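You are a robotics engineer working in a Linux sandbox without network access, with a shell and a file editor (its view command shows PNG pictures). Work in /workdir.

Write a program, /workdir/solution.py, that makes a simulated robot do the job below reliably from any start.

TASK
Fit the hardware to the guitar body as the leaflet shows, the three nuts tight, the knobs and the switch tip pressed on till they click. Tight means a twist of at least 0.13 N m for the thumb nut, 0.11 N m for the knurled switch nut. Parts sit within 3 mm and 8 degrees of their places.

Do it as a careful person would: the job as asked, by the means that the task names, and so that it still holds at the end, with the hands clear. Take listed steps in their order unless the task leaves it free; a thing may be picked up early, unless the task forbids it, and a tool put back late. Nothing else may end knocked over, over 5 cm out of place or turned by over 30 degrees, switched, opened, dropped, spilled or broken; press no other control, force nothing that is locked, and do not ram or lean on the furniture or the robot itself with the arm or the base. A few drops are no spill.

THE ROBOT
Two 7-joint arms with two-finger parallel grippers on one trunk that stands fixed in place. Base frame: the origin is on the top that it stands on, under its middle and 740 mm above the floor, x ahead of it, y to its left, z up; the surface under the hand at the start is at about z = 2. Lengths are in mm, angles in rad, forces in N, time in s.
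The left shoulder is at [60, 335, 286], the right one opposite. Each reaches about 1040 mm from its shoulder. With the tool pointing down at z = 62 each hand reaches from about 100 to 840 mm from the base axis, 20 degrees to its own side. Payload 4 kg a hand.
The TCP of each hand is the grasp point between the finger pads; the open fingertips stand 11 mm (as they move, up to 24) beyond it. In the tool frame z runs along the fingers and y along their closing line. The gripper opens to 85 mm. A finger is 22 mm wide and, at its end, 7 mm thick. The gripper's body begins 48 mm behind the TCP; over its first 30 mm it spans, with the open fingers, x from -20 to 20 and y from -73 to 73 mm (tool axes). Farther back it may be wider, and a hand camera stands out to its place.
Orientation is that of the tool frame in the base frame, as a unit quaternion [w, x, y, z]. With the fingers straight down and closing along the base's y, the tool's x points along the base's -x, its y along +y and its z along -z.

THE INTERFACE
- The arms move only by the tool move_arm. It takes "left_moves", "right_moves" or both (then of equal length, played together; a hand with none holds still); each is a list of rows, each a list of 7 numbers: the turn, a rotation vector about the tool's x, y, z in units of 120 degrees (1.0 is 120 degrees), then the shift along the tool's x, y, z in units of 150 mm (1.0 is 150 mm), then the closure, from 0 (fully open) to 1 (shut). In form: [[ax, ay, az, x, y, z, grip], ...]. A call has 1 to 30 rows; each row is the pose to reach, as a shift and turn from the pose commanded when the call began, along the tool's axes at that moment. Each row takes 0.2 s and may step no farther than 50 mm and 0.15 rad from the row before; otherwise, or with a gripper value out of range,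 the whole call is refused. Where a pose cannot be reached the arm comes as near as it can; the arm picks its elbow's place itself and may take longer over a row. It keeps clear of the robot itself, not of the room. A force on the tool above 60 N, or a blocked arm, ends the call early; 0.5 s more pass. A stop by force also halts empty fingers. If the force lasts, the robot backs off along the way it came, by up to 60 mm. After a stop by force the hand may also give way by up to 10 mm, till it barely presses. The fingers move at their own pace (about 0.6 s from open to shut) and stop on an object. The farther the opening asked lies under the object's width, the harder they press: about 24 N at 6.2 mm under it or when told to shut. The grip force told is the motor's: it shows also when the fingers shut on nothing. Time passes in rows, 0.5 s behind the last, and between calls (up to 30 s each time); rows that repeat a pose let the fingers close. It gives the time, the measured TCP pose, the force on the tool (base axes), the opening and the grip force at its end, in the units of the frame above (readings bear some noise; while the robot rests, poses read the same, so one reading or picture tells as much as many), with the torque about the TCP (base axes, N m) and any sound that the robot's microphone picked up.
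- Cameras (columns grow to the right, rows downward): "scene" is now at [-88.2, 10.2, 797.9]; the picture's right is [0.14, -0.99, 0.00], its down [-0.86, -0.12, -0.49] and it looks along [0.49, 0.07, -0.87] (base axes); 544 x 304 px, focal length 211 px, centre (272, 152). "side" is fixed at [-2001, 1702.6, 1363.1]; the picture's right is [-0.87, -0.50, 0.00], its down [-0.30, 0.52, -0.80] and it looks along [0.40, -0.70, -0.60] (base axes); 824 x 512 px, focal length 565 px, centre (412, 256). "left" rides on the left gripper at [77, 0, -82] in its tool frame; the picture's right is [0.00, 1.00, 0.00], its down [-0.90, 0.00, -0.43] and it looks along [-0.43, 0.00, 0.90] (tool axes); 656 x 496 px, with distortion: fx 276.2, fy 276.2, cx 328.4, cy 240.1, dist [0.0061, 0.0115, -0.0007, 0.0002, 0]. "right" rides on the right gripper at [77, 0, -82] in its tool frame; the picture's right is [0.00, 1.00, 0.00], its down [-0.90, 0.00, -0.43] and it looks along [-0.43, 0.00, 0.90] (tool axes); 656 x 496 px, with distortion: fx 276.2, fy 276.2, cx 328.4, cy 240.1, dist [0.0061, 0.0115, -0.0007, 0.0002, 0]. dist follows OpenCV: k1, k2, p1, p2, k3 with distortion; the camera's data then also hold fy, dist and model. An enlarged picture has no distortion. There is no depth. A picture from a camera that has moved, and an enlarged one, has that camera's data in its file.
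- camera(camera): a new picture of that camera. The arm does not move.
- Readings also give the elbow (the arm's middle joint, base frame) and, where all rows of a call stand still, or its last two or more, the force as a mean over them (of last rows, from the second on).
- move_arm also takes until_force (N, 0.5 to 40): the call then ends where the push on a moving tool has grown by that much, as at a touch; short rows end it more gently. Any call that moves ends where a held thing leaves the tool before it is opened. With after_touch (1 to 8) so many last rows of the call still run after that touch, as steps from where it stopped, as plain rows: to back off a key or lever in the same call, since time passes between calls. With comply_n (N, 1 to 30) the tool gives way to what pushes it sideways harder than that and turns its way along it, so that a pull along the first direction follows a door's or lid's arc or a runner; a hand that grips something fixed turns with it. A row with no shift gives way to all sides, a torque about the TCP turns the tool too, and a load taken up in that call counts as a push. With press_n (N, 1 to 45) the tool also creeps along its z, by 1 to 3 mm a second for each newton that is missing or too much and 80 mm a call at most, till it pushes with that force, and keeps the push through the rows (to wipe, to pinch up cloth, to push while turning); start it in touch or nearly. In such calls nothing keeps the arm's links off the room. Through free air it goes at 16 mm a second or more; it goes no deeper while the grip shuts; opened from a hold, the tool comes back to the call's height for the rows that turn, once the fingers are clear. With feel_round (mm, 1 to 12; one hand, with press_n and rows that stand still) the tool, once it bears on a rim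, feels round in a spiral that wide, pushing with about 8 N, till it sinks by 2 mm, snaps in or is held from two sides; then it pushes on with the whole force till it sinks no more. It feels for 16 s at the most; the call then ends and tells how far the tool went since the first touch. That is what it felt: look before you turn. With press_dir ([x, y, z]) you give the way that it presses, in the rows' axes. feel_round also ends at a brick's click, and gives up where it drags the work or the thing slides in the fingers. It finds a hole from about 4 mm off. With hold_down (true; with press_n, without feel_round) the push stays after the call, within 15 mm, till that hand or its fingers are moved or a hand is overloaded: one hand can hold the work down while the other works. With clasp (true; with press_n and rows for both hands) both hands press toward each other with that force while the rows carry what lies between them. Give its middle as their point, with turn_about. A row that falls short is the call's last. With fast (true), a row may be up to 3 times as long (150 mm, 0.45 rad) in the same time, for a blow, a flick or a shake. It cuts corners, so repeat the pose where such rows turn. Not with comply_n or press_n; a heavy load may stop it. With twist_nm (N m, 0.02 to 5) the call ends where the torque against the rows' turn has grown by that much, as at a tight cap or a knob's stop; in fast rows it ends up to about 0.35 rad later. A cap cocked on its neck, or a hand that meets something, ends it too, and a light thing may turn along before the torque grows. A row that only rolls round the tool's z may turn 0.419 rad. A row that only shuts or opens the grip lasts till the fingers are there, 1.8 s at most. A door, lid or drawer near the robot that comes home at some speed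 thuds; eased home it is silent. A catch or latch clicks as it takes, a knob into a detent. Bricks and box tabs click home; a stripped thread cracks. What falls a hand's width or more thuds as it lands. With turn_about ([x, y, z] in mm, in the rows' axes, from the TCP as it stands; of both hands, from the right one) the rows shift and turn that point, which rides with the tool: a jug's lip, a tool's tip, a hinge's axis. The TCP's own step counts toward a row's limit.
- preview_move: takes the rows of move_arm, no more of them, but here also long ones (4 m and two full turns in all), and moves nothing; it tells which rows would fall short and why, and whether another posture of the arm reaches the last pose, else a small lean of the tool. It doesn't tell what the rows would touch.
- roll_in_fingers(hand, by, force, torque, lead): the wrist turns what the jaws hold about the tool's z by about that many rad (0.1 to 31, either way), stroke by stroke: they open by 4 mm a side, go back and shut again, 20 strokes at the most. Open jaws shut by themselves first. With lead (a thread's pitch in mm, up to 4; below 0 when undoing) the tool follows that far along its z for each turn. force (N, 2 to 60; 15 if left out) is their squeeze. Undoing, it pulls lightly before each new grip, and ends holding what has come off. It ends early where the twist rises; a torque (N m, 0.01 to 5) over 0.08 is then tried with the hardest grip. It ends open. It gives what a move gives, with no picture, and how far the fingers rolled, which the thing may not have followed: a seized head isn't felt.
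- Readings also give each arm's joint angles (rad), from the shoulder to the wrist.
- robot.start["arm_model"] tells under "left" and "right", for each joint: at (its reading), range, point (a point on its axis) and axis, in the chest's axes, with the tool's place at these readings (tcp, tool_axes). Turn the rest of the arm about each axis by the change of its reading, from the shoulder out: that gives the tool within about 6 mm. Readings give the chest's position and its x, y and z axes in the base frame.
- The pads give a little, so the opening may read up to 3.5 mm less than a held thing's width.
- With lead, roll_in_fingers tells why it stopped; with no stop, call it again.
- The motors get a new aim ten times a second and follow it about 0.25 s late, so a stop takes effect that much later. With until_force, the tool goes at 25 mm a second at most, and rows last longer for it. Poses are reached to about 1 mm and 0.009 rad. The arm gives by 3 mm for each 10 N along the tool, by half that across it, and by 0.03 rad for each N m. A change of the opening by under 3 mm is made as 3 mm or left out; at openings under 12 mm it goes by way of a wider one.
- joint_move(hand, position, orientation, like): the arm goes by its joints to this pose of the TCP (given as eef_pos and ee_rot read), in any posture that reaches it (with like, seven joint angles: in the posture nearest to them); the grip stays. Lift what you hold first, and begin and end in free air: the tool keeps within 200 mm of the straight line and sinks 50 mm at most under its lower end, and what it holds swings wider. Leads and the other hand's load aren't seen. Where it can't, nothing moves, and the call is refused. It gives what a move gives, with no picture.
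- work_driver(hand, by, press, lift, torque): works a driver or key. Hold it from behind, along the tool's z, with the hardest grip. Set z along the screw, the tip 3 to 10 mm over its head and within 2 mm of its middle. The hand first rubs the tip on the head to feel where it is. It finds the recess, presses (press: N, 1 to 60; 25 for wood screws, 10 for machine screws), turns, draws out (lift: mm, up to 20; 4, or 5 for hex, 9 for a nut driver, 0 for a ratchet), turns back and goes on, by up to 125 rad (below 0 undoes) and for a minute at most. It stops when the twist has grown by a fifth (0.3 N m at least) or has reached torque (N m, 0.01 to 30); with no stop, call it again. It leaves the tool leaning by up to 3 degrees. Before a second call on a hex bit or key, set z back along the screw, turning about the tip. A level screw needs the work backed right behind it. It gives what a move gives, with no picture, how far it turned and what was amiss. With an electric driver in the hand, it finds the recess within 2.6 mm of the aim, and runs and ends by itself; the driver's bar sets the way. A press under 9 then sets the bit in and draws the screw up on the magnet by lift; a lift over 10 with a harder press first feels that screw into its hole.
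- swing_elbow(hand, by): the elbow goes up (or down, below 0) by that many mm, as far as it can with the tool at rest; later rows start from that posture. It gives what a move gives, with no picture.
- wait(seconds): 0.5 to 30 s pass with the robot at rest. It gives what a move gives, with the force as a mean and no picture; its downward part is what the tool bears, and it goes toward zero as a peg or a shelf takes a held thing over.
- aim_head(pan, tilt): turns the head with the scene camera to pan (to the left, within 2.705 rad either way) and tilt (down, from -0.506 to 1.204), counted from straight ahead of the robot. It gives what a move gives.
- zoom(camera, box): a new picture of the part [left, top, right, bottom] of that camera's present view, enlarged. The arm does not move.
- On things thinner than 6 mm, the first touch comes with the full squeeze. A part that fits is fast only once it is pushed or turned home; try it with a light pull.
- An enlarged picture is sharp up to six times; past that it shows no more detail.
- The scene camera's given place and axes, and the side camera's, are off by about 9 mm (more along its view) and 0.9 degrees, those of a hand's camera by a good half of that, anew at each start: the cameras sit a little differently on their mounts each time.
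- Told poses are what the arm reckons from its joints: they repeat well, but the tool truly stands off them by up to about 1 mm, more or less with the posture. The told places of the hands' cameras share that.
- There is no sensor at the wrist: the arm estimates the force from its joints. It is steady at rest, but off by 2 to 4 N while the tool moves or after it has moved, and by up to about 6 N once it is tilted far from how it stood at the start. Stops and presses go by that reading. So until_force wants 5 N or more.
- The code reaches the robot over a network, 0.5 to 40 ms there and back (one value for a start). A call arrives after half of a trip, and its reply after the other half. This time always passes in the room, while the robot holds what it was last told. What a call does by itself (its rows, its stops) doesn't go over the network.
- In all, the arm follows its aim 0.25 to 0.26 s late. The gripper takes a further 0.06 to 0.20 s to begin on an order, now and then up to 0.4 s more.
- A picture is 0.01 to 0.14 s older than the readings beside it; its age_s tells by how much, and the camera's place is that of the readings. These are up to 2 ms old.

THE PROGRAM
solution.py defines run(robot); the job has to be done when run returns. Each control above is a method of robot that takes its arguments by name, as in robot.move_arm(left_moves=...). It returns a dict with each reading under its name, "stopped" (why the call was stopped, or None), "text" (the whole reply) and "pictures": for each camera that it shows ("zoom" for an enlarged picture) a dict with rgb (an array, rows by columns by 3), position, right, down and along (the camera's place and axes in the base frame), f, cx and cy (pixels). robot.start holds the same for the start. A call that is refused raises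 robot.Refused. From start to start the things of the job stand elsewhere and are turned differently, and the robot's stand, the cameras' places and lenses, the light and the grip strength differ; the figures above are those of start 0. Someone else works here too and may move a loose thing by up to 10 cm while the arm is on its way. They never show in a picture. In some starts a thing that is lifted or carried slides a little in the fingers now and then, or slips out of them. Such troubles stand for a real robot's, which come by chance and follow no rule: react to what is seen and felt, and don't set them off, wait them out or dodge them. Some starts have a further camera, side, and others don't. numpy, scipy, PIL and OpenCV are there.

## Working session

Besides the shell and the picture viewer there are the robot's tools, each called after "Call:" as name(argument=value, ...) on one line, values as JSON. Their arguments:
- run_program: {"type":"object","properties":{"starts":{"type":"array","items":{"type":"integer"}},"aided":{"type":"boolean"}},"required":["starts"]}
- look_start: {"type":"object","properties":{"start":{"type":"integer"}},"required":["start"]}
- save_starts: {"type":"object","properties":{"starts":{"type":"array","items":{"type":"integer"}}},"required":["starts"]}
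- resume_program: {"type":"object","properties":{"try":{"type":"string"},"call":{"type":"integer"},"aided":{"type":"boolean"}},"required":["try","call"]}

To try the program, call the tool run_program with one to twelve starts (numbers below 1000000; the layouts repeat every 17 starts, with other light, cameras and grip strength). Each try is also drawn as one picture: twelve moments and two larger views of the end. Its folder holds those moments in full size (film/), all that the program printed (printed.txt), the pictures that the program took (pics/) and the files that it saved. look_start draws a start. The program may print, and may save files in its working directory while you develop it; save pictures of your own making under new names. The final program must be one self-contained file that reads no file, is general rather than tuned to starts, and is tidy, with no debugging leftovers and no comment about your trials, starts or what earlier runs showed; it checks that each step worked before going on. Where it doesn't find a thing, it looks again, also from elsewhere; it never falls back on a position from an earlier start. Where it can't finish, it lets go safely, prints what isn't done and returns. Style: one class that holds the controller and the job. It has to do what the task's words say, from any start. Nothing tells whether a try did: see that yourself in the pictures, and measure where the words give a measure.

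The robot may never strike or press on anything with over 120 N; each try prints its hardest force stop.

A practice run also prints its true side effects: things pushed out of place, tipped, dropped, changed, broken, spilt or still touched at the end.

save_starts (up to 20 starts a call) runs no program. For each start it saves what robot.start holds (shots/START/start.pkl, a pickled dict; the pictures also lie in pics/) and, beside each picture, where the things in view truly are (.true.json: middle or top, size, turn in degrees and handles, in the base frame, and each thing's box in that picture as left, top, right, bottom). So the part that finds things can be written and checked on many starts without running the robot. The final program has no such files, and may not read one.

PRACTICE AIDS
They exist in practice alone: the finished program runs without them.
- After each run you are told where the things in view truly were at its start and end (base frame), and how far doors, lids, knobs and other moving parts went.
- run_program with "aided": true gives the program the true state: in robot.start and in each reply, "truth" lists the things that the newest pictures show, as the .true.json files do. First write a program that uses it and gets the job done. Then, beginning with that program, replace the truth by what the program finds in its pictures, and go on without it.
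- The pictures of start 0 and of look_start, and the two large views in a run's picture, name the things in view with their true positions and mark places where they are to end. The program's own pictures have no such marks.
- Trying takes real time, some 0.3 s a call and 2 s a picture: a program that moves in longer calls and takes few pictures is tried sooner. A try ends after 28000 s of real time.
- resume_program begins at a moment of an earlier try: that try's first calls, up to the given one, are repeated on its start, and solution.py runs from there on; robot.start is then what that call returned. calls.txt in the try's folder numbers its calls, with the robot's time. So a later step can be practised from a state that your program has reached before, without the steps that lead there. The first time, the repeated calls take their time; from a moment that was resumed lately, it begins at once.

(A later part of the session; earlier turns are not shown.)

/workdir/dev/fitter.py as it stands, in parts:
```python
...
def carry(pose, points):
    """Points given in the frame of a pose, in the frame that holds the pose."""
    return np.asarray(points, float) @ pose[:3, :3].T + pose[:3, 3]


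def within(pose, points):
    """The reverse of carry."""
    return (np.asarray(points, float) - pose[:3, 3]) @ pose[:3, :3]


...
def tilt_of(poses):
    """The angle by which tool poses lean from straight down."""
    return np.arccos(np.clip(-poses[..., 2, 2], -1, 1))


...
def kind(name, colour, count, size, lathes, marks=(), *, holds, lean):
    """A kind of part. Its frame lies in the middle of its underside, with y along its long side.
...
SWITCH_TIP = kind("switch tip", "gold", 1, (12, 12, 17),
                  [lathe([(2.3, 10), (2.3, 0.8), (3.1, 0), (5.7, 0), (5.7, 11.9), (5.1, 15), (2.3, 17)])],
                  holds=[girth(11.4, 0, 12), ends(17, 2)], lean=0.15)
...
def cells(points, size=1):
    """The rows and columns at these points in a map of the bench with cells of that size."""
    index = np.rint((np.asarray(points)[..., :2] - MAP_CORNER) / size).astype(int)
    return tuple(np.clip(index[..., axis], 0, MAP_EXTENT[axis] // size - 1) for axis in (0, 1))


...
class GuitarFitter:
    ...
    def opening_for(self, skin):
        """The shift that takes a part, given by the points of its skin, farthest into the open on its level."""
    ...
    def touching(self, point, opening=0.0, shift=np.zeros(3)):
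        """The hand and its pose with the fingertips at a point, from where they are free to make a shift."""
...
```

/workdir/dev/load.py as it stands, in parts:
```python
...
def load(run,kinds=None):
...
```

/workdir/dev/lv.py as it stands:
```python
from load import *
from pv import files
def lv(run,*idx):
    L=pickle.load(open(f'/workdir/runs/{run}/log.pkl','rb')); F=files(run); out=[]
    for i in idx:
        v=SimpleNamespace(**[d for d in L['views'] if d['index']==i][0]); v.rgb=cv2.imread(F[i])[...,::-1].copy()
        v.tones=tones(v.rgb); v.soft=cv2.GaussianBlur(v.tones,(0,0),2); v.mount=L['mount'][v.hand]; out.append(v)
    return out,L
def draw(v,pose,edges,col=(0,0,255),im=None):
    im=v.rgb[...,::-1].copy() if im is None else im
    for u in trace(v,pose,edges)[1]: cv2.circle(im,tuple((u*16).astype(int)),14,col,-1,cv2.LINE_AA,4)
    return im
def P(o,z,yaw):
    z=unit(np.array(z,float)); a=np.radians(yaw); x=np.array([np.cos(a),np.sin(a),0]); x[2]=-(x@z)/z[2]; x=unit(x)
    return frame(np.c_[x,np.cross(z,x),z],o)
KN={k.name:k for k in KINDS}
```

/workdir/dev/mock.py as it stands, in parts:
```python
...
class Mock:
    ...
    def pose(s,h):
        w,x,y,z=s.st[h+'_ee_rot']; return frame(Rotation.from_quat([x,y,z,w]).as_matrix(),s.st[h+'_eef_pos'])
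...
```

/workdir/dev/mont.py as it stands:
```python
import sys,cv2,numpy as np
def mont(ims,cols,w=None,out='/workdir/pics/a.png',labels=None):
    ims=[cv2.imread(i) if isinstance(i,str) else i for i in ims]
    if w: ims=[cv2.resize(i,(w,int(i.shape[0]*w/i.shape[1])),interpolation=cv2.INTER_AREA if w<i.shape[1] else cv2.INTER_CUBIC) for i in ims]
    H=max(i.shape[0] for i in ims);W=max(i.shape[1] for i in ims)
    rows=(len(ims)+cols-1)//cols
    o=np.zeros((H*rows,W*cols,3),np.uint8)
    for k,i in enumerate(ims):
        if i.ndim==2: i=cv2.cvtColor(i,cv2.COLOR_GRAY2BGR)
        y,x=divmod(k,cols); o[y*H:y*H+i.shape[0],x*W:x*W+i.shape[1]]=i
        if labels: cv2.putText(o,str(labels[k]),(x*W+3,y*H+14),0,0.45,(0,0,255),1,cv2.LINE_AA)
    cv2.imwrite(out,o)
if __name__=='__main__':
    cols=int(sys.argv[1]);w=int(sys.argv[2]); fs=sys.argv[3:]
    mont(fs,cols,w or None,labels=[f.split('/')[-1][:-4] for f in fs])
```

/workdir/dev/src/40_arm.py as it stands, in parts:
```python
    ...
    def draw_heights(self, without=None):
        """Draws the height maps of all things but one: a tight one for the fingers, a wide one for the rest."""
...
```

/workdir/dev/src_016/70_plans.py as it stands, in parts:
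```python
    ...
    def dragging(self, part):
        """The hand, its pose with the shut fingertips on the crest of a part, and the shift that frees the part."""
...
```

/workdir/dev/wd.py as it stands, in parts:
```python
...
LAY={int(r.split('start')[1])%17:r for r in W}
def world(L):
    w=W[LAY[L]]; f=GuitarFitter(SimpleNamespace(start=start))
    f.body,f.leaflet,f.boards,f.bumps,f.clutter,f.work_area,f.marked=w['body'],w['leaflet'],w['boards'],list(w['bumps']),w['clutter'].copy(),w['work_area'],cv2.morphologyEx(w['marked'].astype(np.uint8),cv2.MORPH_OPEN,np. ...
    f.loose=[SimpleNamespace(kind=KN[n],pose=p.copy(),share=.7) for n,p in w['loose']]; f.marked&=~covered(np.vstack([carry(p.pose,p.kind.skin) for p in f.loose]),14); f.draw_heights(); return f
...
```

```bash
cd /workdir/dev; cat src/80_job.py; cat logged.py; cat tp4.py; cat wd.py
```

```text
    # -------------------------------------------------------------- handling

    def drag(self, part):
        """Draws a hemmed-in part into the open: a small one between the fingers, a long one under their tips."""
        self.forget(part)
        skin, middle = carry(part.pose, part.kind.skin), carry(part.pose, part.kind.middle)
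        shift = self.opening_for(skin)
        if part.kind.round:
            opening, height = np.hypot(*part.kind.size[1:]) + 6, self.tight[cells(skin)].min() + 1.5
            hand, pose = self.touching([*middle[:2], height], opening, shift)
            self.travel(hand, shifted(pose, 35 * UP), opening)
            self.line(hand, pose, step=2.5, rest=1, until_force=TOUCH_FORCE)
            self.set_fingers(hand, 0)
            self.line(hand, shifted(self.aim[hand], shift + UP), step=4, rest=1, until_force=LIFTING_FORCE)
        else:
            crest = skin[skin[:, 2] > skin[:, 2].max() - 1]
            crest = crest[np.linalg.norm(crest - crest.mean(0), axis=1).argmin()]
            opening, (hand, pose) = 0, self.touching(crest, 0, shift)
            self.travel(hand, shifted(pose, 35 * UP), opening)
            self.line(hand, shifted(pose, -1.5 * UP), step=2.5, until_force=5.0)
            start = self.aim[hand]
            self.bear_down(hand, TOUCH_FORCE, [start] * 4 + self.steps([start, shifted(start, shift)], 2.5))
        self.let_go(hand, opening)
        self.recover(middle + shift, part.kind)

    def pick(self, plan):
        """Takes a loose part, once a last look has shown that it is still there."""
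        hand, part, kind = plan.hand, plan.part, plan.part.kind
        out, grip = way_out(plan.pose), np.linalg.inv(part.pose) @ plan.pose
        self.travel(hand, shifted(plan.pose, (kind.size[2] + 28) * out), FULL_OPENING)
        view = self.look(hand, carry(part.pose, kind.middle), kind.radius + 12)
        seen = refit([view], kind, part.pose, [2, 2, 0.4, 0.01, 0.01, 1e-3 if kind.round else 0.03], [2.5, 1.5, 0.8, 0.4])
        if seen.share < PERHAPS:
            self.forget(part)
            raise RuntimeError("it is no longer where it was")
        goal = seen.pose @ grip
        self.line(hand, shifted(goal, (kind.size[2] + 12) * out), plan.width + 2 * plan.gap, rest=3)
        if not self.line(hand, goal, step=4, rest=1, until_force=TOUCH_FORCE):
            if (self.aim[hand][:3, 3] - goal[:3, 3]) @ out > 2.5:
                self.line(hand, shifted(self.aim[hand], 45 * out))
                self.forget(part)
                raise RuntimeError("the fingers met something on the way to it")
            self.line(hand, shifted(self.aim[hand], 0.7 * out))
        grip = np.linalg.inv(seen.pose) @ self.aim[hand]
        self.set_fingers(hand, 0)
        self.forget(part)
        if not -4.5 < self.opening(hand) - plan.width < 1.5:
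            self.let_go(hand, plan.width + 2 * plan.gap)
            raise RuntimeError("the fingers did not close on it as they should")
        self.held[hand] = SimpleNamespace(kind=kind, grip=grip, width=plan.width, down=-goal[2, :3], fits=plan.direct)
        if not self.line(hand, shifted(self.aim[hand], 14 * UP), step=4, until_force=LIFTING_FORCE):
            self.let_go(hand, plan.width + 2 * plan.gap)
            raise RuntimeError("it does not come free")
        self.last_seen = None
        self.line(hand, shifted(self.aim[hand], 36 * unit(out + UP)), step=10)

    def let_go(self, hand, opening):
        """Opens the fingers and draws them back."""
        self.held[hand] = None
        self.set_fingers(hand, opening)
        self.line(hand, shifted(self.aim[hand], 40 * way_out(self.aim[hand])), step=8, rest=3)

    def recover(self, point, kind):
        """Measures a part that was let go near a point; if it isn't there, it will be sought round about."""
        self.last_seen = point
        part = self.examine(point, kind, 20)
        if part:
            self.last_seen = None
        return part

    def check_grip(self, hand):
        """Measures how the part lies between the pads."""
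        part = self.held[hand]
        kind, pose = part.kind, np.linalg.inv(part.grip)
        view = self.look(hand, carry(self.reading(hand) @ pose, kind.middle), kind.radius + 12)
        view.eye = self.mount[hand]
        seen = find_in_fingers(view, kind, pose, np.array([part.down, -view.tool[2, :3]]))
        if seen.share < PERHAPS:
            part.fits = False
            raise RuntimeError("it does not lie in the fingers as it should")
        part.grip = np.linalg.inv(seen.pose)

    def set_down(self, hand, step):
        """Sets the held part down on a free spot, as nearly upright as its grip allows, and measures it there."""
        part = self.held[hand]
        cost, goal = self.resting(hand, step, part.width, part.grip, self.free_spots(part.kind))
        if not np.isfinite(cost):
            raise RuntimeError("there is no spot to set it down on")
        self.travel(hand, shifted(goal, 25 * UP))
        self.line(hand, shifted(goal, -(0.5 + 1.5 * abs(goal[2, 1])) * UP), step=2.5, rest=2, until_force=TOUCH_FORCE)
        point = carry(self.aim[hand] @ np.linalg.inv(part.grip), part.kind.middle)
        self.detours += 1
        if abs(goal[2, 1]) > 0.3:
            # The lower finger is drawn out level from under the part, while the upper one nudges it over.
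            self.held[hand] = None
            self.set_fingers(hand, part.width + 4)
            self.line(hand, shifted(self.aim[hand], 3 * UP - 44 * goal[2, 1] * goal[:3, 1] * [1, 1, 0]), step=2)
        self.let_go(hand, part.width + 2 * RELEASE_GAP + 4)
        self.recover(point, part.kind)

    def locate_place(self, hand, step):
        """The body's pose as this hand sees it at the place of a step."""
        centre, radius = step.home[:3, 3] * [1, 1, 0], step.kind.radius + 3
        for again in (False, True):
            views = self.stereo(carry(self.body, centre + 8 * UP), radius + 14, [hand])
            edges = body_edges(self.done, centre, radius)
            body = fit(views, self.body, edges, centre, [1.5, 1.5, 0.7, 1e-4, 1e-4, 1e-4 if step.kind.round else 0.004],
                       [2, 1.2, 0.7, 0.4, 0.3])
            if np.divide(*edge_support(views, body, edges)) > (0.25 if again else 0.4):
                return body
            self.track_body(hand)
        return self.body

    def upright_grip(self, hand, step):
        """The grip to reckon with: a nut is taken to be in line with the tool if it nearly is."""
        part = self.held[hand]
        pose = np.linalg.inv(part.grip)
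        if step.twist and angle_between(pose[:3, 2], -UP) < 0.1:
            middle = carry(pose, part.kind.middle)
            pose = frame(turn(swing(pose[:3, 2], -UP)), middle) @ shifted(pose, -middle)
        return np.linalg.inv(pose)

    def seat_of(self, hand, step, body):
        """The tool's pose with the held part home, and how far above it the fingers have to stay."""
        grip = self.upright_grip(hand, step)
        cost, spin, lift = self.fitting(hand, step, self.held[hand].width, grip[None], slack=1.5)
        if not np.isfinite(cost[0]):
            self.held[hand].fits = False
            raise RuntimeError("it cannot be fitted from this grip")
        return body @ step.home @ spin[0] @ grip, lift[0]

    def insert(self, hand, step):
        """Sets the held part on its place; all but a nut is let go there."""
        body = self.locate_place(hand, step)
        self.travel(hand, shifted(self.seat_of(hand, step, body)[0], (step.depth + 20) * UP))
        self.check_grip(hand)
        seat, lift = self.seat_of(hand, step, body)
        self.travel(hand, shifted(seat, (step.depth + 12) * UP))
        self.clicked = False
        self.line(hand, shifted(seat, (lift - 0.5) * UP), step=2, rest=2, until_force=TOUCH_FORCE)
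        if self.aim[hand][2, 3] - seat[2, 3] > max(step.depth - 3, lift + 1.5):
            self.bear_down(hand, SEATING_FORCE, [self.aim[hand]] * 6, feel_round=3)
        self.placed = SimpleNamespace(hand=hand, home=body @ step.home, seat=seat, rise=0.0, tries=0, fast=True,
                                      opening=self.held[hand].width + 2 * RELEASE_GAP)
        if not step.twist:
            self.let_go(hand, self.placed.opening)

    def bear_down(self, hand, force, poses, **options):
        """Runs through the poses while pushing straight down with a force, then eases off."""
        if self.play(hand, poses, press_n=force, press_dir=(-self.aim[hand][2, :3]).tolist(), **options):
            pose = self.reading(hand)
            self.aim[hand] = shifted(pose, -ARM_GIVE * force * UP)
            self.line(hand, pose)

    def screw_down(self, step, placed):
        """Rolls a nut down its thread till it is tight; fingers that have let it go first come round it again."""
        hand = placed.hand
        if not self.held[hand]:
            self.travel(hand, shifted(placed.seat, (step.depth + 25) * UP), placed.opening)
            self.line(hand, shifted(placed.seat, placed.rise * UP), step=2, rest=2, until_force=TOUCH_FORCE)
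        self.held[hand] = None
        for _ in range(5):
            self.state = self.robot.roll_in_fingers(hand=hand, by=25.0, force=15.0, torque=step.twist, lead=THREAD_PITCH)
            if self.state["stopped"]:
                break
        placed.fast = "rose to the torque" in (self.state["stopped"] or "")
        self.aim[hand] = self.reading(hand)
        self.let_go(hand, placed.opening)

    def press_home(self, step, placed):
        """Presses on the top of a part with the shut fingertips, to make it click."""
        hand, seat = self.touching(carry(placed.home, step.kind.size[2] * UP))
        self.travel(hand, shifted(seat, (step.depth + 14) * UP), 0)
        self.line(hand, shifted(seat, -16 * UP), step=1.5, until_force=CLICK_FORCE + 4 * placed.tries)
        self.line(hand, shifted(seat, 45 * UP), step=10, rest=3)
        placed.hand, placed.fast = hand, self.clicked

    def inspect(self, step, placed):
        """The sighting of a part that stands in line with its place, if it does; else it is a loose part again."""
        kind, home = step.kind, placed.home

        def in_line(part):
            miss = np.linalg.inv(placed.home) @ part.pose
            return (part.kind is kind and part.share > PROBABLY and np.hypot(*miss[:2, 3]) < 2 and miss[2, 2] > 0.995
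                    and (kind.round or abs(miss[0, 1]) < 0.08))

        views = self.stereo(carry(home, kind.middle), kind.radius + 14, [placed.hand])
        seen = likeliest([refit(views, kind, shifted(home, rise * UP), [1, 1, 3, 0.05, 0.05, 0.02], [2, 1.2, 0.7, 0.4])
                          for rise in np.arange(0, step.depth + 3, 3)])
        if not in_line(seen):
            seen = self.recover(home[:3, 3], kind)
        if seen and not in_line(seen):
            self.track_body(placed.hand)
            placed.home = self.body @ step.home
            placed.seat = placed.home @ np.linalg.inv(home) @ placed.seat
        return seen if seen and in_line(seen) else None

    # --------------------------------------------------------------- the job

    def fetch(self, step):
        """Brings a loose part one move nearer to its place."""
        if not any(self.held.values()):
            plan = self.plan(step)
            if not plan:
                return self.drag(max(self.loose_parts(step.kind), key=lambda part: part.share))
            self.pick(plan)
        hand = next(hand for hand in HANDS if self.held[hand])
        return self.insert(hand, step) if self.held[hand].fits else self.set_down(hand, step)

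    def attempt(self, step):
        """Goes on with a step from the state that it is in; tells whether the part is fitted now."""
        if not self.placed:
            self.fetch(step)
        placed = self.placed
        if not placed:
            return False
        if step.twist:
            self.screw_down(step, placed)
        elif step.clicks:
            self.press_home(step, placed)
        seen, self.placed = self.inspect(step, placed), None
        if not seen:
            raise RuntimeError("it does not sit on its place")
        placed.rise, placed.tries = seen.pose[2, 3] - placed.home[2, 3], placed.tries + 1
        self.loose = [part for part in self.loose if part is not seen]
        if abs(placed.rise) < 2.2 and (placed.fast or placed.tries == 3):
            self.unsure += [] if placed.fast else [step.kind.name]
            return True
        if (step.twist or step.clicks) and placed.tries < 3:
            self.placed = placed
        else:
            self.note(seen)
        raise RuntimeError("it is not home yet")

    def persist(self, name, action):
        """Repeats an action till it tells that it is done; tells whether that came about."""
        self.setbacks = self.detours = 0
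        for _ in range(ATTEMPTS):
            try:
                if action():
                    return True
            except (RuntimeError, self.robot.Refused) as trouble:
                print(f"{name}: {trouble}")
                self.setbacks += 1
        return False

    def prepare(self):
        for hand in HANDS:
            if self.mount[hand] is CAMERA_MOUNT:
                self.calibrate(hand)
        self.find_bench()
        return True

    def withdraw(self):
        """Sets down what a hand still holds, and takes both hands away from the work."""
        for hand in sorted(HANDS, key=lambda hand: not self.held[hand]):
            if self.held[hand]:
                self.set_down(hand, STEPS[len(self.done)])
        for hand in HANDS:
            self.park(hand)
        return True

    def run(self):
        if self.persist("the bench", self.prepare):
            for step in STEPS:
                if not self.persist(step.kind.name, lambda: self.attempt(step)):
                    break
                self.done.append(step)
                self.draw_heights()
        self.persist("the hands", self.withdraw)
        undone = [step.kind.name for step in STEPS[len(self.done):]]
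        print("Not fitted: " + ", ".join(undone) if undone else "All parts are fitted.")
        if self.unsure:
            print("In place, but not known to be tight or to have clicked: " + ", ".join(self.unsure))


def run(robot):
    GuitarFitter(robot).run()

# ---- development logging
import pickle, time, traceback, re
np.set_printoptions(precision=2, suppress=True, linewidth=250)
LOG=open('log.txt','w'); VIEWS=[]; DEPTH=[0]
def say(*a): print(' '*DEPTH[0]+' '.join(str(x) for x in a),file=LOG,flush=True)
def brief(x):
    if isinstance(x,np.ndarray):
        if x.shape==(4,4): return f"<{x[:3,3]} z{x[:3,2]} yaw{np.degrees(np.arctan2(x[1,0],x[0,0])):.2f}>"
        return str(x) if x.size<8 else f"arr{x.shape}"
    if isinstance(x,SimpleNamespace):
        if hasattr(x,'skin'): return x.name
        if hasattr(x,'rgb'): return f"v{getattr(x,'index','')}"
        if hasattr(x,'depth'): return f"step{[s is x for s in STEPS].index(True)}"
        return '{'+' '.join(f"{k}={brief(v)}" for k,v in vars(x).items())+'}'
    if isinstance(x,(list,tuple)): return '['+' '.join(brief(v) for v in x[:13])+']'
    if isinstance(x,float): return f"{x:.3f}".rstrip('0')
    return 'fn' if callable(x) else str(x)
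class Abort(Exception): pass
class Rec:
    def __init__(s,r): s._r=r; s.start=r.start; s.Refused=r.Refused; s.nz=0; s.n=0; s.t=0; s.truth=[]
    def __getattr__(s,n):
        f=getattr(s._r,n)
        def g(**k):
            try: o=f(**k)
            except s.Refused as e: say('REFUSED',n,e); raise
            s.n+=1; s.t=o.get('t',getattr(s,'t',0))
            if s.t>6200 or s.nz>480: raise Abort('too long')
            if n=='preview_move':
                if 'short' in o['text']: say('PREVIEW',len(list(k.values())[0]),o['text'][:250])
                return o
            if n=='zoom': s.nz+=1; s.truth=o.get('truth') or []
            h=k.get('hand') or ('left' if 'left_moves' in k else 'right')
            opt={a:b for a,b in k.items() if not a.endswith('moves')}
            extra={a:b for a,b in o.items() if not a.startswith(('left','right','chest','head')) and a not in('text','pictures','t','truth','stopped','stops so far') and not a.startswith('stopped')}
            if n in('move_arm','roll_in_fingers','joint_move') and (opt or o.get('stopped') or extra):
                say(f"#{s.n} {n} {h} {brief(list(opt.values()))} -> t{o['t']} {o[h+'_eef_pos']} F{o[h+'_force']} M{o[h+'_moment']} w{o[h+'_grip_width']} STOP={str(o.get('stopped'))[:95]} {extra}")
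                if n=='roll_in_fingers' or 'press_n' in k: say('   TEXT',' | '.join(l for l in o['text'].split('\n') if not l.startswith(('left_','right_','chest','head','t:','truth','left joints','right joints'))) [:700])
            return o
        return g
def traced(f,name,method):
    def g(*a,**k):
        args=brief(list(a[1:] if method else a)+list(k.values()))
        if name in NEST: say(f"{name} {args}"+(f" #{a[0].robot.n} t{getattr(a[0].robot,'t',0)} cpu{time.process_time():.0f}" if method else '')); DEPTH[0]+=1
        try: r=f(*a,**k)
        except RuntimeError as e:
            if name in NEST: say('!!',e)
            raise
        finally: DEPTH[0]-=name in NEST
        if name in NEST:
            if r is not None: say(' =',brief(r))
        else: say(f"{name} {args} = {brief(r)}")
        if name in AFTER: say(' ',AFTER[name](r,*a))
        return r
    return g
def truth_of(f,kind,p):
    c=[t for t in f.robot.truth if t['name']==kind.name]
    if not c: return ''
    t=min(c,key=lambda t:np.linalg.norm(np.array(t['centre'])-p)); return f"TRUE {t['centre']} yaw{t['yaw']} T{t['tilt']} z{t['foot_top_z']}"
NEST='calibrate track_body find_bench find_boards measure_body take_stock examine attempt plan drag pick check_grip set_down locate_place insert bear_down screw_down press_home inspect withdraw'.split()
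AFTER=dict(calibrate=lambda r,f,h:f"mount {f.mount[h][:3,3]-CAMERA_MOUNT[:3,3]}",
  measure_body=lambda r,f,*a:f"body {brief(f.body)} boards {brief(f.boards)} leaflet {brief(f.leaflet)}",
  pick=lambda r,f,p:f"width {f.opening(p.hand)} inhand {brief(np.linalg.inv(f.held[p.hand].grip))}",
  check_grip=lambda r,f,h:f"inhand {brief(np.linalg.inv(f.held[h].grip))} "+truth_of(f,f.held[h].kind,f.aim[h][:3,3])+f" est {carry(f.aim[h]@np.linalg.inv(f.held[h].grip),f.held[h].kind.middle)}",
  examine=lambda r,f,p,k,*a:"examined "+(truth_of(f,r.kind,r.pose[:3,3])+f" est {carry(r.pose,r.kind.middle)} {r.kind.name} {r.share:.2f} z{r.pose[:3,2]}" if r else f"nothing for {k.name} at {p}"),
  inspect=lambda r,f,s,p:"inspected "+(f"{r.share:.2f} {within(p.home,r.pose[:3,3])} " if r else 'NONE ')+truth_of(f,s.kind,p.home[:3,3])+f" home {carry(p.home,s.kind.middle)} fast={p.fast}")
for _n in NEST+['seat_of','unwind','touching']:
    if hasattr(GuitarFitter,_n): setattr(GuitarFitter,_n,traced(getattr(GuitarFitter,_n),_n,True))
_pic=GuitarFitter.picture
def _picture(f,hand,box):
    before=f.aim[hand]; v=_pic(f,hand,box); v.index=f.robot.nz-1
    VIEWS.append(dict(index=v.index,hand=hand,tool=v.tool,eye=v.eye,focal=v.focal,centre=v.centre,opening=v.opening,joints=f.state[hand+'_joint angles'],call=f.robot.n))
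    d=v.tool[:3,3]-before[:3,3]
    say(f"pic v{v.index} {hand} at {v.tool[:3,3].round()} tilt{np.degrees(tilt_of(v.tool)):.0f} aimerr {d} q{np.round(f.state[hand+'_joint angles'],1)}")
    return v
GuitarFitter.picture=_picture
_es=edge_support
def edge_support(views,pose,edges,tolerance=0.3):
    r=_es(views,pose,edges,tolerance)
    if 'part_edges' not in edges.__qualname__: say(f"support {edges.__qualname__[:12]} {r[0]:.0f}/{r[1]:.0f}={r[0]/(r[1]+1e-9):.2f}")
    return r
find_pose=traced(find_pose,'find_pose',False)
_refit=refit
def refit(views,kind,pose,spread,reaches):
    r=_refit(views,kind,pose,spread,reaches)
    if spread[0]!=5: say(f"refit {brief(views)} moved {r.pose[:3,3]-pose[:3,3]} rot {np.degrees(rotvec(r.pose@np.linalg.inv(pose)))} share {r.share:.2f}")
    return r
_fly=GuitarFitter.fly
def _fly2(f,hand,goal,opening=None):
    r=_fly(f,hand,goal,opening)
    if not r: say('FLY failed',hand,brief(goal),'strain',f.strain(hand,goal),'at',brief(f.reading(hand)),f.state[hand+'_joint angles'])
    return r
GuitarFitter.fly=_fly2
_fif=find_in_fingers
def find_in_fingers(view,kind,pose,downs):
    r=_fif(view,kind,pose,downs); say(f"infingers moved {carry(r.pose,kind.middle)-carry(pose,kind.middle)} rot {np.degrees(rotvec(r.pose@np.linalg.inv(pose)))} share {r.share:.2f}"); return r
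def run(robot):
    f=GuitarFitter(Rec(robot))
    if 'TWEAK' in globals(): TWEAK(f)
    try: f.run()
    except Exception: say(traceback.format_exc()); print(traceback.format_exc()[-600:])
    finally:
        pickle.dump(dict(views=VIEWS,body=f.body,mount=f.mount,boards=f.boards,leaflet=f.leaflet),open('log.pkl','wb')); say('END done',len(f.done),'t',f.robot.t,'cpu',time.process_time(),'calls',f.robot.n,'pics',f.robot.nz)
from wd import *
from multiprocessing import Pool
def settle(kind,pose):
    z=pose[:3,2]
    if z[2]>0.6: R=turn(swing(z,UP))@pose[:3,:3]
    elif z[2]<-0.7: R=turn(swing(z,-UP))@pose[:3,:3]
    else: R=turn(swing(z,unit(z*[1,1,0])))@pose[:3,:3]
    m=carry(pose,kind.middle); p=frame(R,m-R@kind.middle); lo=carry(p,kind.hull)[:,2].min()
    fl=17.5 if carry(pose,kind.hull)[:,2].min()>15 else 0
    p=shifted(p,(fl-lo)*UP)
    return frame(turn(swing(UP,p[:3,2])),p[:3,3]) if kind.round else p
def job(a):
    L,mode=a
    f=world(L); out=f"L{L} mode {mode}"; rng=np.random.default_rng(L)
    for s in STEPS:
        if not any(p.kind is s.kind for p in f.loose):
            sp=[p for p in f.free_spots(s.kind) if 170<p[0]<560 and min(np.hypot(*(p-f.shoulder[h])[:2]) for h in HANDS)>200] or [p for p in f.free_spots(SWITCH_TIP) if 170<p[0]<560]; R=turn(rng.uniform(0,6.3)*UP)@(turn([np.pi/2,0,0]) if s.kind is SWITCH_TIP else np.eye(3))
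            f.loose.append(SimpleNamespace(kind=s.kind,pose=settle(s.kind,frame(R,sp[0]+UP*8)),share=.7))
        if mode and s.kind not in (SWITCH_RING,PICKUP_RING):
            for q in f.loose:
                if q.kind is s.kind:
                    sp=[p for p in f.free_spots(s.kind) if 170<p[0]<560 and min(np.hypot(*(p-f.shoulder[h])[:2]) for h in HANDS)>200] or [p for p in f.free_spots(SWITCH_TIP) if 170<p[0]<560]; q.pose=settle(s.kind,frame(turn(rng.uniform(0,6.3)*UP)@turn([0,mode*np.pi/2,0]),sp[0]*[1,1,0]+UP*(sp[0][2]+(0 if mode==0 else s.kind.size[2] if mode==2 else s.kind.size[0]/2))))
                    f.draw_heights()
        if mode==0 and s.kind not in (SWITCH_TIP,TAILPIECE,BRIDGE): f.loose.remove([p for p in f.loose if p.kind is s.kind][0]); f.done.append(s); f.draw_heights(); continue
        chain=[]; f.detours=0
        for k in range(7):
            p=f.plan(s)
            if p is None:
                q=f.loose_parts(s.kind)[0]; f.forget(q); f.last_seen=None; f.loose.append(q)
                try: h,po,sh=f.dragging(q)
                except RuntimeError: chain.append('NOROOM'); break
                q.pose=shifted(q.pose,sh); f.draw_heights(); chain.append('drag'); continue
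            g=np.linalg.inv(p.part.pose)@p.pose; f.forget(p.part); f.last_seen=None
            chain.append(f"T{tilt(p.part.pose):.0f}{p.hand[0]}w{p.width:.0f}p{np.degrees(tilt_of(p.pose)):.0f}c{p.cost:.0f}")
            if p.direct: chain.append(f"fit{np.degrees(tilt_of(g)):.0f}"); break
            c,goal=f.resting(p.hand,s,p.width,g,f.free_spots(s.kind)); f.detours+=1
            pp=goal@np.linalg.inv(g); chain.append(f"set{np.degrees(tilt_of(goal)):.0f}/{tilt(pp):.0f}"+('' if np.isfinite(c) else 'INF'))
            f.loose.append(SimpleNamespace(kind=s.kind,pose=settle(s.kind,pp),share=.7)); f.draw_heights()
        else: f.loose.pop()
        if len(chain)>(2 if mode<2 else 4) or not chain[-1].startswith('fit'): out+=f"\n   {s.kind.name[:10]} "+' '.join(chain)
        f.done.append(s); f.draw_heights()
    return out
if __name__=='__main__':
    with Pool(2) as P:
        for o in P.imap(job,[(L,0) for L in sorted(LAY)]+[(0,1),(6,1),(3,2),(14,2)]): print(o,flush=True)
from load import *
start=pickle.load(open('/workdir/shots/0/start.pkl','rb'))
W=pickle.load(open('/workdir/dev/worlds.pkl','rb')); KN={k.name:k for k in KINDS}
LAY={int(r.split('start')[1])%17:r for r in W}
def world(L):
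    w=W[LAY[L]]; f=GuitarFitter(SimpleNamespace(start=start))
    f.body,f.leaflet,f.boards,f.bumps,f.clutter,f.work_area,f.marked=w['body'],w['leaflet'],w['boards'],list(w['bumps']),w['clutter'].copy(),w['work_area'],cv2.morphologyEx(w['marked'].astype(np.uint8),cv2.MORPH_OPEN,np.ones((3,3),np.uint8))>0
    f.loose=[SimpleNamespace(kind=KN[n],pose=p.copy(),share=.7) for n,p in w['loose']]; f.marked&=~covered(np.vstack([carry(p.pose,p.kind.skin) for p in f.loose]),14); f.draw_heights(); return f
def tilt(p): return np.degrees(angle_between(p[:3,2],UP))
```

```bash
cd /workdir/dev; export OMP_NUM_THREADS=1 OPENBLAS_NUM_THREADS=1; cat load.py; python3 - <<'E'
import re
s=open('tp4.py').read()
s=s.replace("""try: h,po,sh=f.dragging(q)
""","""try:
                    f.draw_heights(without=q); skin=carry(q.pose,q.kind.skin); sh=f.opening_for(skin); mid=carry(q.pose,q.kind.middle); t0=time.time()
                    if q.kind.round: h,po=f.touching([*mid[:2],f.tight[cells(skin)].min()+1.5],np.hypot(*q.kind.size[1:])+6,sh)
                    else:
                        crest=skin[skin[:,2]>skin[:,2].max()-1]; crest=crest[np.linalg.norm(crest-crest.mean(0),axis=1).argmin()]; h,po=f.touching(crest,0,sh)
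                    chain.append(f"[{h[0]} tilt{np.degrees(tilt_of(po)):.0f} sh{sh.round()} {time.time()-t0:.1f}s]")
""").replace("from multiprocessing import Pool","from multiprocessing import Pool\nimport time")
open('tp4.py','w').write(s)
E
time python3 tp4.py
```

```text
import sys,glob,pickle,cv2,numpy as np,importlib,time
sys.path.insert(0,'/workdir/dev')
from mont import mont
import fitter
from fitter import *
np.set_printoptions(precision=2, suppress=True, linewidth=200)
def load(run,kinds=None):
    log,truth=pickle.load(open(f'/workdir/runs/{run}/log.pkl','rb'))
    fs=sorted(glob.glob(f'/workdir/runs/{run}/pics/*zoom.png'),key=lambda f:int(f.split('/')[-1].split('_')[0]))
    out=[]
    for tag,i,d in log:
        if kinds and tag[0] not in kinds: continue
        v=SimpleNamespace(**d); v.tag=tag; v.rgb=cv2.imread(fs[i])[...,::-1].copy(); v.eye=v.tool@CAMERA_MOUNT; out.append(v)
    return out,truth
L0 mode 0
   switch tip T90lw17p7c14 set0/90 T90lw11p60c7 fit30
L1 mode 0
   switch tip T90rw17p0c13 set0/90 T90rw17p0c16 set0/90 T90rw17p0c18 set0/90 T90rw17p0c19 set0/90 T90rw17p0c22 set0/90 T90rw17p0c23 set0/90 T90rw17p0c26 set0/90
L2 mode 0
   switch tip T91lw17p18c16 set0/90 T90lw11p50c7 fit40
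L3 mode 0
L4 mode 0
   switch tip NOROOM
L5 mode 0
   tailpiece T90lw14p0c9 set46/44 T0rw20p0c1 fit0
   bridge T90lw11p0c8 set46/44 T0rw14p0c1 fit0
   switch tip [l tilt0 sh[-23.  10.   0.] 0.6s] drag T88lw17p3c13 set0/90 T90lw11p60c5 fit30
L6 mode 0
   tailpiece T85lw14p11c17 set47/44 T0rw20p0c1 fit0
L7 mode 0
   tailpiece [l tilt0 sh[10. 23.  0.] 1.0s] drag T1lw20p1c1 fit0
   switch tip T86rw11p19c18 set0/90 T90lw11p50c7 fit40
L8 mode 0
   tailpiece T90lw14p1c8 set46/44 T0rw20p0c1 fit0
L9 mode 0
L10 mode 0
L11 mode 0
   switch tip T90lw17p18c14 set0/90 T90lw11p40c10 fit50
L12 mode 0
   switch tip T88lw11p10c16 set10/90 T90lw11p40c6 fit50
L14 mode 0
   tailpiece T90rw14p1c8 set46/44 T0rw20p0c1 fit0
   switch tip T90rw17p35c17 set0/90 T90rw11p60c6 fit30
L0 mode 1
   humbucker T90lw70p10c7 set59/21 T0lw38p0c2 fit0
   humbucker T90lw70p30c6 set46/14 T0lw38p0c2 fit0
   bridge pos T90rw18p31c6 set60/0 T0lw18p0c0 fit0
   bridge pos T90lw18p30c6 set60/0 T0rw18p0c0 fit0
   tailpiece T90lw14p10c9 set47/44 T0rw20p0c1 fit0
   bridge T90rw11p0c9 set46/44 T0rw14p0c1 fit0
   knurled sw T90rw19p12c7 set52/28 T0rw19p0c2 fit0
   thumb nut T90rw18p10c6 set56/24 T0lw18p0c1 fit0
   thumb nut T90lw18p11c7 set56/24 T0lw18p0c1 fit0
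   switch tip T90lw17p2c14 set0/90 T90lw17p0c15 set0/90 T90lw11p40c11 fit50
   cream tone T90lw22p25c9 set60/10 T0rw22p0c1 fit0
   black volu T90lw22p21c7 set60/10 T0lw22p0c1 fit0
L6 mode 1
   humbucker T90lw70p20c7 set56/14 T0lw70p0c2 fit0
   humbucker T90lw70p50c8 set26/14 T0lw70p0c2 fit0
   bridge pos T90rw18p40c6 set50/0 T0rw18p0c0 fit0
   bridge pos T90lw18p40c7 set50/0 T0rw18p0c0 fit0
   tailpiece T90lw14p0c8 set46/44 T0rw20p0c1 fit0
   bridge T90lw11p0c9 set46/44 T0rw14p0c1 fit0
   knurled sw T90lw19p11c7 set52/28 T0lw19p0c1 fit0
   thumb nut T90lw18p20c7 set46/24 T0rw18p0c1 fit0
   thumb nut T90lw18p13c7 set56/24 T0lw18p0c1 fit0
   switch tip T90rw11p3c14 set0/90 T90lw11p50c6 fit40
L3 mode 2
   humbucker T180lw70p20c16 set66/94 T90rw70p40c10 set36/14 T0rw70p0c2 fit0
   humbucker T180lw70p30c16 set60/90 T90rw70p40c9 set36/14 T0rw70p0c2 fit0
   tailpiece T180rw20p40c11 set71/69 T90rw20p0c8 set55/35 T0rw20p10c2 fit10
   knurled sw T180rw19p50c22 set40/90 T90lw19p20c8 set42/28 T0lw19p0c1 fit0
   thumb nut T180lw18p50c19 set40/90 T90rw18p30c9 set36/24 T0rw18p0c1 fit0
   thumb nut T180lw18p30c19 set60/90 T90rw18p20c9 set46/24 T0rw18p0c1 fit0
L14 mode 2
   humbucker T180rw70p30c17 set60/90 T90rw70p10c9 set59/21 T0rw70p0c2 fit0
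   humbucker T180rw38p10c24 set10/180 T180rw70p30c20 set60/90 T90rw70p10c12 set59/21 T0rw38p0c3 fit0
   tailpiece T180rw20p30c11 set81/69 T90rw20p0c8 set55/35 T0rw20p0c1 fit0
   bridge T180rw14p0c22 set0/180 T180rw14p40c12 set71/69 T90rw14p0c9 set55/35 T0rw14p0c1 fit0
   knurled sw T180lw19p0c24 set0/180 T180rw19p0c25 set0/180 T90rw19p10c11 set52/28 T0rw19p0c1 fit0
   thumb nut T180rw18p50c21 set40/90 T90rw18p10c9 set56/24 T0rw18p0c1 fit0
   thumb nut T180rw18p60c19 set26/94 T90rw18p30c9 set36/24 T0rw18p0c1 fit0
real	6m17.931s
user	11m48.406s
sys	0m5.412s
```

```bash
cd /workdir/dev; export OMP_NUM_THREADS=1 OPENBLAS_NUM_THREADS=1; cat sl.sh; ls ../runs | tail -30; cat > t6.py <<'E'
from wd import *
for L in (0,1,4,5,8):
    f=world(L)
    print('L',L,LAY[L],'body',f.body[:3,3],np.degrees(np.arctan2(f.body[1,0],f.body[0,0])),'switch',carry(f.body,[136,92,0]))
    for b in f.boards: print('  board',b[:3,3],np.degrees(np.arctan2(b[1,0],b[0,0])))
    for p in f.loose:
        if p.kind is SWITCH_TIP:
            m=carry(p.pose,p.kind.middle)
            print('  tip',m,p.pose[:3,2],[within(b,m) for b in f.boards])
            print('  near',[(q.kind.name,carry(q.pose,q.kind.middle)-m) for q in f.loose if q is not p and np.linalg.norm(carry(q.pose,q.kind.middle)-m)<70])
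E
python3 t6.py
```

```text
#!/bin/bash
# short log: sl.sh RUN [from-regex] [lines]
sed -n "/${2:-^attempt}/,\$p" /workdir/runs/$1/log.txt | grep -vE "^ *(find_pose|seat_of|pick \[|plan \[|take_stock|examine \[|pic |unwind|refit|PREVIEW|TEXT|locate_place|insert|check_grip|= <|= \{kind|bear_down|screw_down|press_home|inspect \[|= True|= False|set_down)|joint_move|move_arm \w+ \[\] .*STOP=None \{\}|STOP=None \{\}|STOP=None \{'stops so far[^,]*,[^,]*\}" | sed -E "s/,? ?'stopped in row[^}]*\}/}/; s/stopped in row [0-9]+ \((left|right) hand\): //; s/the force on the tool changed by as much as was asked[^{]*/FORCE /; s/; the command[^{]*/ /; s/M\[[^]]*\] //; s/merit=[0-9.]* //; s/^ +/ /; s/, /,/g; s/  +/ /g; s/'stops so far': '[^']*'//; s/'the (left|right) tool went since the first touch'/went/" | cut -c1-${4:-230} | head -${3:-100}
015_start341
015_start342
015_start343
015_start344
015_start345
015_start346
015_start347
015_start351
015_start352
015_start354
015_start356
016_start357
016_start358
016_start360
016_start362
016_start364
016_start365
016_start369
016_start371
017_start5
018_start5
019_start5
020_start22
020_start39
020_start5
020_start56
021_start22
021_start39
021_start5
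021_start56
L 0 009_start0 body [365.01  24.69  44.87] -89.89776149388867 switch [ 457.25 -111.15   44.87]
  board [375.2  334.47  -0.  ] -0.035152135712528794
  board [ 375.56 -314.1    -0.  ] 0.01896536802538066
L 1 010_start18 body [330.06 219.13  44.91] -85.52578166534875 switch [432.39  90.72  44.91]
  board [ 397.08 -113.14   -0.  ] 178.44904487089195
  board [367.11 529.49  -0.  ] 1.281331526834594
L 4 010_start72 body [350.2   67.39  44.59] -90.68432771898676 switch [440.57 -69.7   44.59]
  board [375.71 384.63  -0.  ] -0.15370923504243542
  board [ 395.47 -277.43   -0.  ] -0.4534357465883261
  tip [ 563.05 -172.54    4.55] [-0.51  0.86  0.02] [array([ 188.83, -556.67,    4.57]), array([166.75, 106.21,   4.55])]
  near []
L 5 010_start90 body [336.81  68.26  44.05] -86.64409647744003 switch [436.61 -62.12  44.04]
  board [273.66 396.57  -0.  ] -0.38932250557743586
  board [ 375.29 -265.13   -0.  ] 0.006835644832534488
  tip [ 215.88 -223.12    5.53] [-0.29 -0.96  0.03] [array([ -53.57, -620.07,    5.55]), array([-159.4 ,   42.02,    5.54])]
  near []
L 8 010_start144 body [266.74  -9.3   44.88] -0.8918526824905305 switch [404.15  80.57  44.88]
  board [414.96 355.8   -0.  ] 0.19937265442665617
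  board [ 375.74 -314.35   -0.  ] 0.04933326210163069
```

```bash
cd /workdir/dev; export OMP_NUM_THREADS=1 OPENBLAS_NUM_THREADS=1; cat > t6.py <<'E'
from wd import *
f=world(4)
p=[p for p in f.loose if p.kind is SWITCH_TIP][0]
m=carry(p.pose,p.kind.middle); print(m, within(f.leaflet,m), f.leaflet[:3,3])
r,c=cells(m)
print(f.tight[r-60:r+61:8,c-60:c+61:8].astype(int))
E
python3 t6.py; ls ../runs | grep -E "start(4|72|21|38|55|344|361)$"; for r in 015_start344; do grep -n "switch tip" ../runs/$r/log.txt | head -20; done; cat ../runs/015_start344/printed.txt | head -20
```

```text
[ 563.05 -172.54    4.55] [  27.05 -232.54    4.55] [536.  60.   0.]
[[ 26  26  18  18   0   0   0   0   0   0   0   0   0   0   0   0]
 [ 26  26  18  18   0   0   0   0   0   0   0   0   0   0   0   0]
 [ 26  18  18  18   0   0   0   0   0   0   0   0   0   0   0   0]
 [ 18  18  18  18   0   0   0   0   0   0   0   0   0   0   0   0]
 [ 18  18  18  18   0   0   0   0   0   0  21  21  21  21  21  21]
 [ 18  18  18  18   0   0   0   0   0   0  44  44  44  44  44  44]
 [  0   0   0   0   0   0   0   0   0   0  66  66  66  66  66  66]
 [  0   0   0   0   0   0   0   7   9   0  88  88  88  88  88  88]
 [  0   0   0   0   0   0   0  10   7   0 111 111 111 111 111 111]
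 [  0   0   0   0   0   0   0   0   0   0 133 133 133 133 133 133]
 [  0   0   0   0   0   0   0   0   0   0 155 155 155 155 155 155]
 [  0   0   0   0   0   0   0   0   0   0 177 177 177 177 177 177]
 [  0   0   0   0   0   0   0   0   0   0 200 200 200 200 200 200]
 [  0   0   0   0   0   0   0   0   0   0 222 222 222 222 222 222]
 [  0   0   0   0   0   0   0   0   0   0 244 244 244 244 244 244]
 [  0   0   0   0   0   0   0   0   0   0 267 267 267 267 267 267]]
010_start72
014_start4
015_start344
```

```bash
cd /workdir/dev; ls ../runs/015_start344 ../runs/014_start4; tail -5 ../runs/015_start344/log.txt | cut -c1-300; cat ../runs/014_start4/printed.txt; cat sv.py; ls ../shots | head -30
```

```text
../runs/014_start4:
calls.txt
film
film.png
log.pkl
log.txt
pics
printed.txt
solution.py

../runs/015_start344:
log.txt
pics
printed.txt
solution.py
 pic v17 left at [440. 406. 359.] tilt20 aimerr [1.07 1.08 1.98] q[-0.3  0.3  0.1  1.4 -0.3  1.7 -2.7]
 pic v18 left at [552. 526. 445.] tilt17 aimerr [-0.65  0.89  0.87] q[-0.8  0.4 -0.7  1.1  0.4  1.5  2.2]
 pic v19 left at [219. 650. 436.] tilt9 aimerr [-0.18  0.39 -0.23] q[-0.8  0.2  0.4  1.2 -0.1  1.9 -2.6]
 support board_edges 210/315=0.67
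 support board_edges 163/232=0.70
black volume knob: the arm cannot get there
black volume knob: the arm cannot get there
black volume knob: the arm cannot get there
All parts are fitted.
from lv import *
import re,os
def runs(): return [os.path.basename(r) for r in sorted(glob.glob('/workdir/runs/01[1-9]_start*')+glob.glob('/workdir/runs/0[2-9]*_start*')) if os.path.exists(r+'/log.pkl')]
def survey(run):
    log=open(f'/workdir/runs/{run}/log.txt').read()
    a=log.index('find_bench'); b=min(log.index('measure_body'),(log+'find_boards').index('find_boards'))
    return lv(run,*[int(x) for x in re.findall(r'pic v(\d+)',log[a:b])])
def truth(run):
    s=int(run.split('start')[1])%17; import json; out={}
    for c in ('scene','left','right','side'):
        p=f'/workdir/shots/{s}/pics/000_{c}.true.json'
        if os.path.exists(p):
            for t in json.load(open(p))['things']: out[(t['name'],tuple(t['centre']))]=t
    return list(out.values())
def logged_parts(run):
    log=open(f'/workdir/runs/{run}/log.txt').read().split('\nattempt')[0]; out=[]
    for m in re.finditer(r'^ *= \{kind=(.*?) pose=<\[(.*?)\] z\[(.*?)\] yaw(\S+)> merit=\S+ share=(\S+)\}\n *examined TRUE \[(.*?)\]',log,re.M):
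        k=KN[m[1]]; pose=P(np.array(m[2].split(),float),np.array(m[3].split(),float)+[0,0,1e-4],float(m[4]))
        if np.linalg.norm(carry(pose,k.middle)-np.array(m[6].split(','),float))<5: out.append(SimpleNamespace(kind=k,pose=pose,share=.7))
    return out
def all_parts(l):
    from wd import world,LAY
    c=[p for r in runs() if int(r.split('start')[1])%17==l for p in logged_parts(r)]+(world(l).loose if l in LAY else [])
    c+=[SimpleNamespace(kind=KN[t['name']],share=.7,pose=frame(turn(np.radians(t['yaw'])*UP),np.array(t['centre'])-KN[t['name']].middle)) for t in truth(f'x_start{l}') if t['name'] in KN]
    out=[]
    for p in c:
        if all(np.linalg.norm(carry(p.pose,p.kind.middle)-carry(q.pose,q.kind.middle))>9 for q in out) and sum(q.kind is p.kind for q in out)<p.kind.count: out.append(p)
    return out
0
1
10
11
12
13
14
15
16
2
3
4
5
6
7
8
9
```

Call:
look_start(start=4)

```text
t: 0.0
left_eef_pos: [538.8, 483.0, 265.6]
left_ee_rot: [0.001, -0.001, 1.0, 0.0]
left_force: [0.0, 0.0, 0.0]
left_moment: [0.0, 0.0, 0.0]
left_grip_width: 85.3
left_grasp_force: 0.1
left_joint angles: [0.175, 0.581, 0.846, 1.361, -0.431, 1.388, -2.475]
left_elbow: [291.8, 297.0, 635.0]
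right_eef_pos: [373.7, -45.1, 356.8]
right_ee_rot: [0.0, 0.0, 1.0, 0.0]
right_force: [0.0, 0.0, 0.0]
right_moment: [0.0, 0.0, 0.0]
right_grip_width: 85.3
right_grasp_force: 0.0
right_joint angles: [0.723, 0.265, -0.016, 1.386, 0.003, 1.491, 2.403]
right_elbow: [147.0, -261.0, 691.9]
chest position: [-0.1, -0.1, 285.8]
chest axes: [[1.0, 0.0004, 0.0], [-0.0004, 1.0, 0.0], [0.0, 0.0, 1.0]]
head pan, tilt: [0.087, 1.056]
pictures: runs/022_start4/pics/000_scene.png, runs/022_start4/pics/000_right.png, runs/022_start4/pics/000_left.png, runs/022_start4/pics/000_side.png
```

```bash
cd /workdir/dev; grep -n "switch tip" ../runs/014_start4/log.txt | cut -c1-260 | head -20; python3 - <<'E'
import json
for c in ('scene','left','right','side'):
    try:
        d=json.load(open(f'/workdir/shots/4/pics/000_{c}.true.json'))
    except Exception as e: print(c,e); continue
    for t in d['things']:
        if 'tip' in t['name'] or 'leaf' in t['name']: print(c,t)
E
```

```text
scene {'name': 'switch tip', 'centre': [563.0, -172.0, 6.0], 'size': [12.0, 12.0, 17.0], 'yaw': 25.0, 'tilt': 88, 'foot_top_z': [-2.0, 14.0]}
left {'name': 'switch tip', 'centre': [563.0, -172.0, 6.0], 'size': [12.0, 12.0, 17.0], 'yaw': 25.0, 'tilt': 88, 'foot_top_z': [-2.0, 14.0]}
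right {'name': 'switch tip', 'centre': [563.0, -172.0, 6.0], 'size': [12.0, 12.0, 17.0], 'yaw': 25.0, 'tilt': 88, 'foot_top_z': [-2.0, 14.0], 'box': [258, 265, 268, 273]}
side {'name': 'switch tip', 'centre': [563.0, -172.0, 6.0], 'size': [12.0, 12.0, 17.0], 'yaw': 25.0, 'tilt': 88, 'foot_top_z': [-2.0, 14.0]}
```

View /workdir/runs/022_start4/pics/000_scene.png

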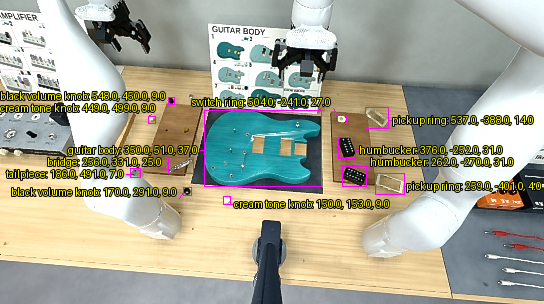

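```bash
cd /workdir/dev; grep -c "" ../runs/014_start4/log.txt; grep -E "^attempt" ../runs/014_start4/log.txt | head -30; tail -30 ../runs/014_start4/solution.py | cut -c1-200; ls ../runs/015_start344/pics | tail -3
```

```text
282
attempt [step0] #168 cpu63
attempt [step1] #204 cpu66
attempt [step2] #245 cpu69
attempt [step3] #281 cpu72
attempt [step3] #289 cpu73
attempt [step3] #292 cpu73
    f=GuitarFitter(Rec(robot))
    if 'TWEAK' in globals(): TWEAK(f)
    try: f.run()
    except Exception: say(traceback.format_exc()); print(traceback.format_exc()[-600:])
    finally:
        pickle.dump(dict(views=VIEWS,body=f.body,mount=f.mount,boards=f.boards,leaflet=f.leaflet),open('log.pkl','wb')); say('END cpu',time.process_time(),'calls',f.robot.n,'pics',f.robot.nz)

ATTEMPTS=3
def TWEAK(f):
    import os
    global STEPS
    say('cwd',os.getcwd())
    k=int(abs(f.state['left_eef_pos'][0])*10)%4
    m=re.search(r'start(\d+)',os.getcwd())
    if m: k=SUBSET.get(int(m.group(1)),k)
    ALL=list(STEPS)
    STEPS[:]=[ALL[i] for i in ([4,9,12,13],[7,10,11,15],[5,6,8,14],[13,14,15,16])[k]]
    _m=GuitarFitter.missing
    GuitarFitter.missing=lambda f,kind: _m(f,kind) if any(s.kind is kind for s in STEPS) else 0
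    _p=GuitarFitter.persist
    def persist(f,name,action):
        r=_p(f,name,action)
        if not r and name!='the bench':
            say('GIVEN UP',name); f.placed=None
            for h in HANDS:
                if f.held[h]: f.held[h]=None; f.set_fingers(h,60)
            return True
        return r
    GuitarFitter.persist=persist
SUBSET={1:0,2:1,3:2,4:3,5:0,6:1,8:2,10:1}
112_zoom.png
119_zoom.json
119_zoom.png
```

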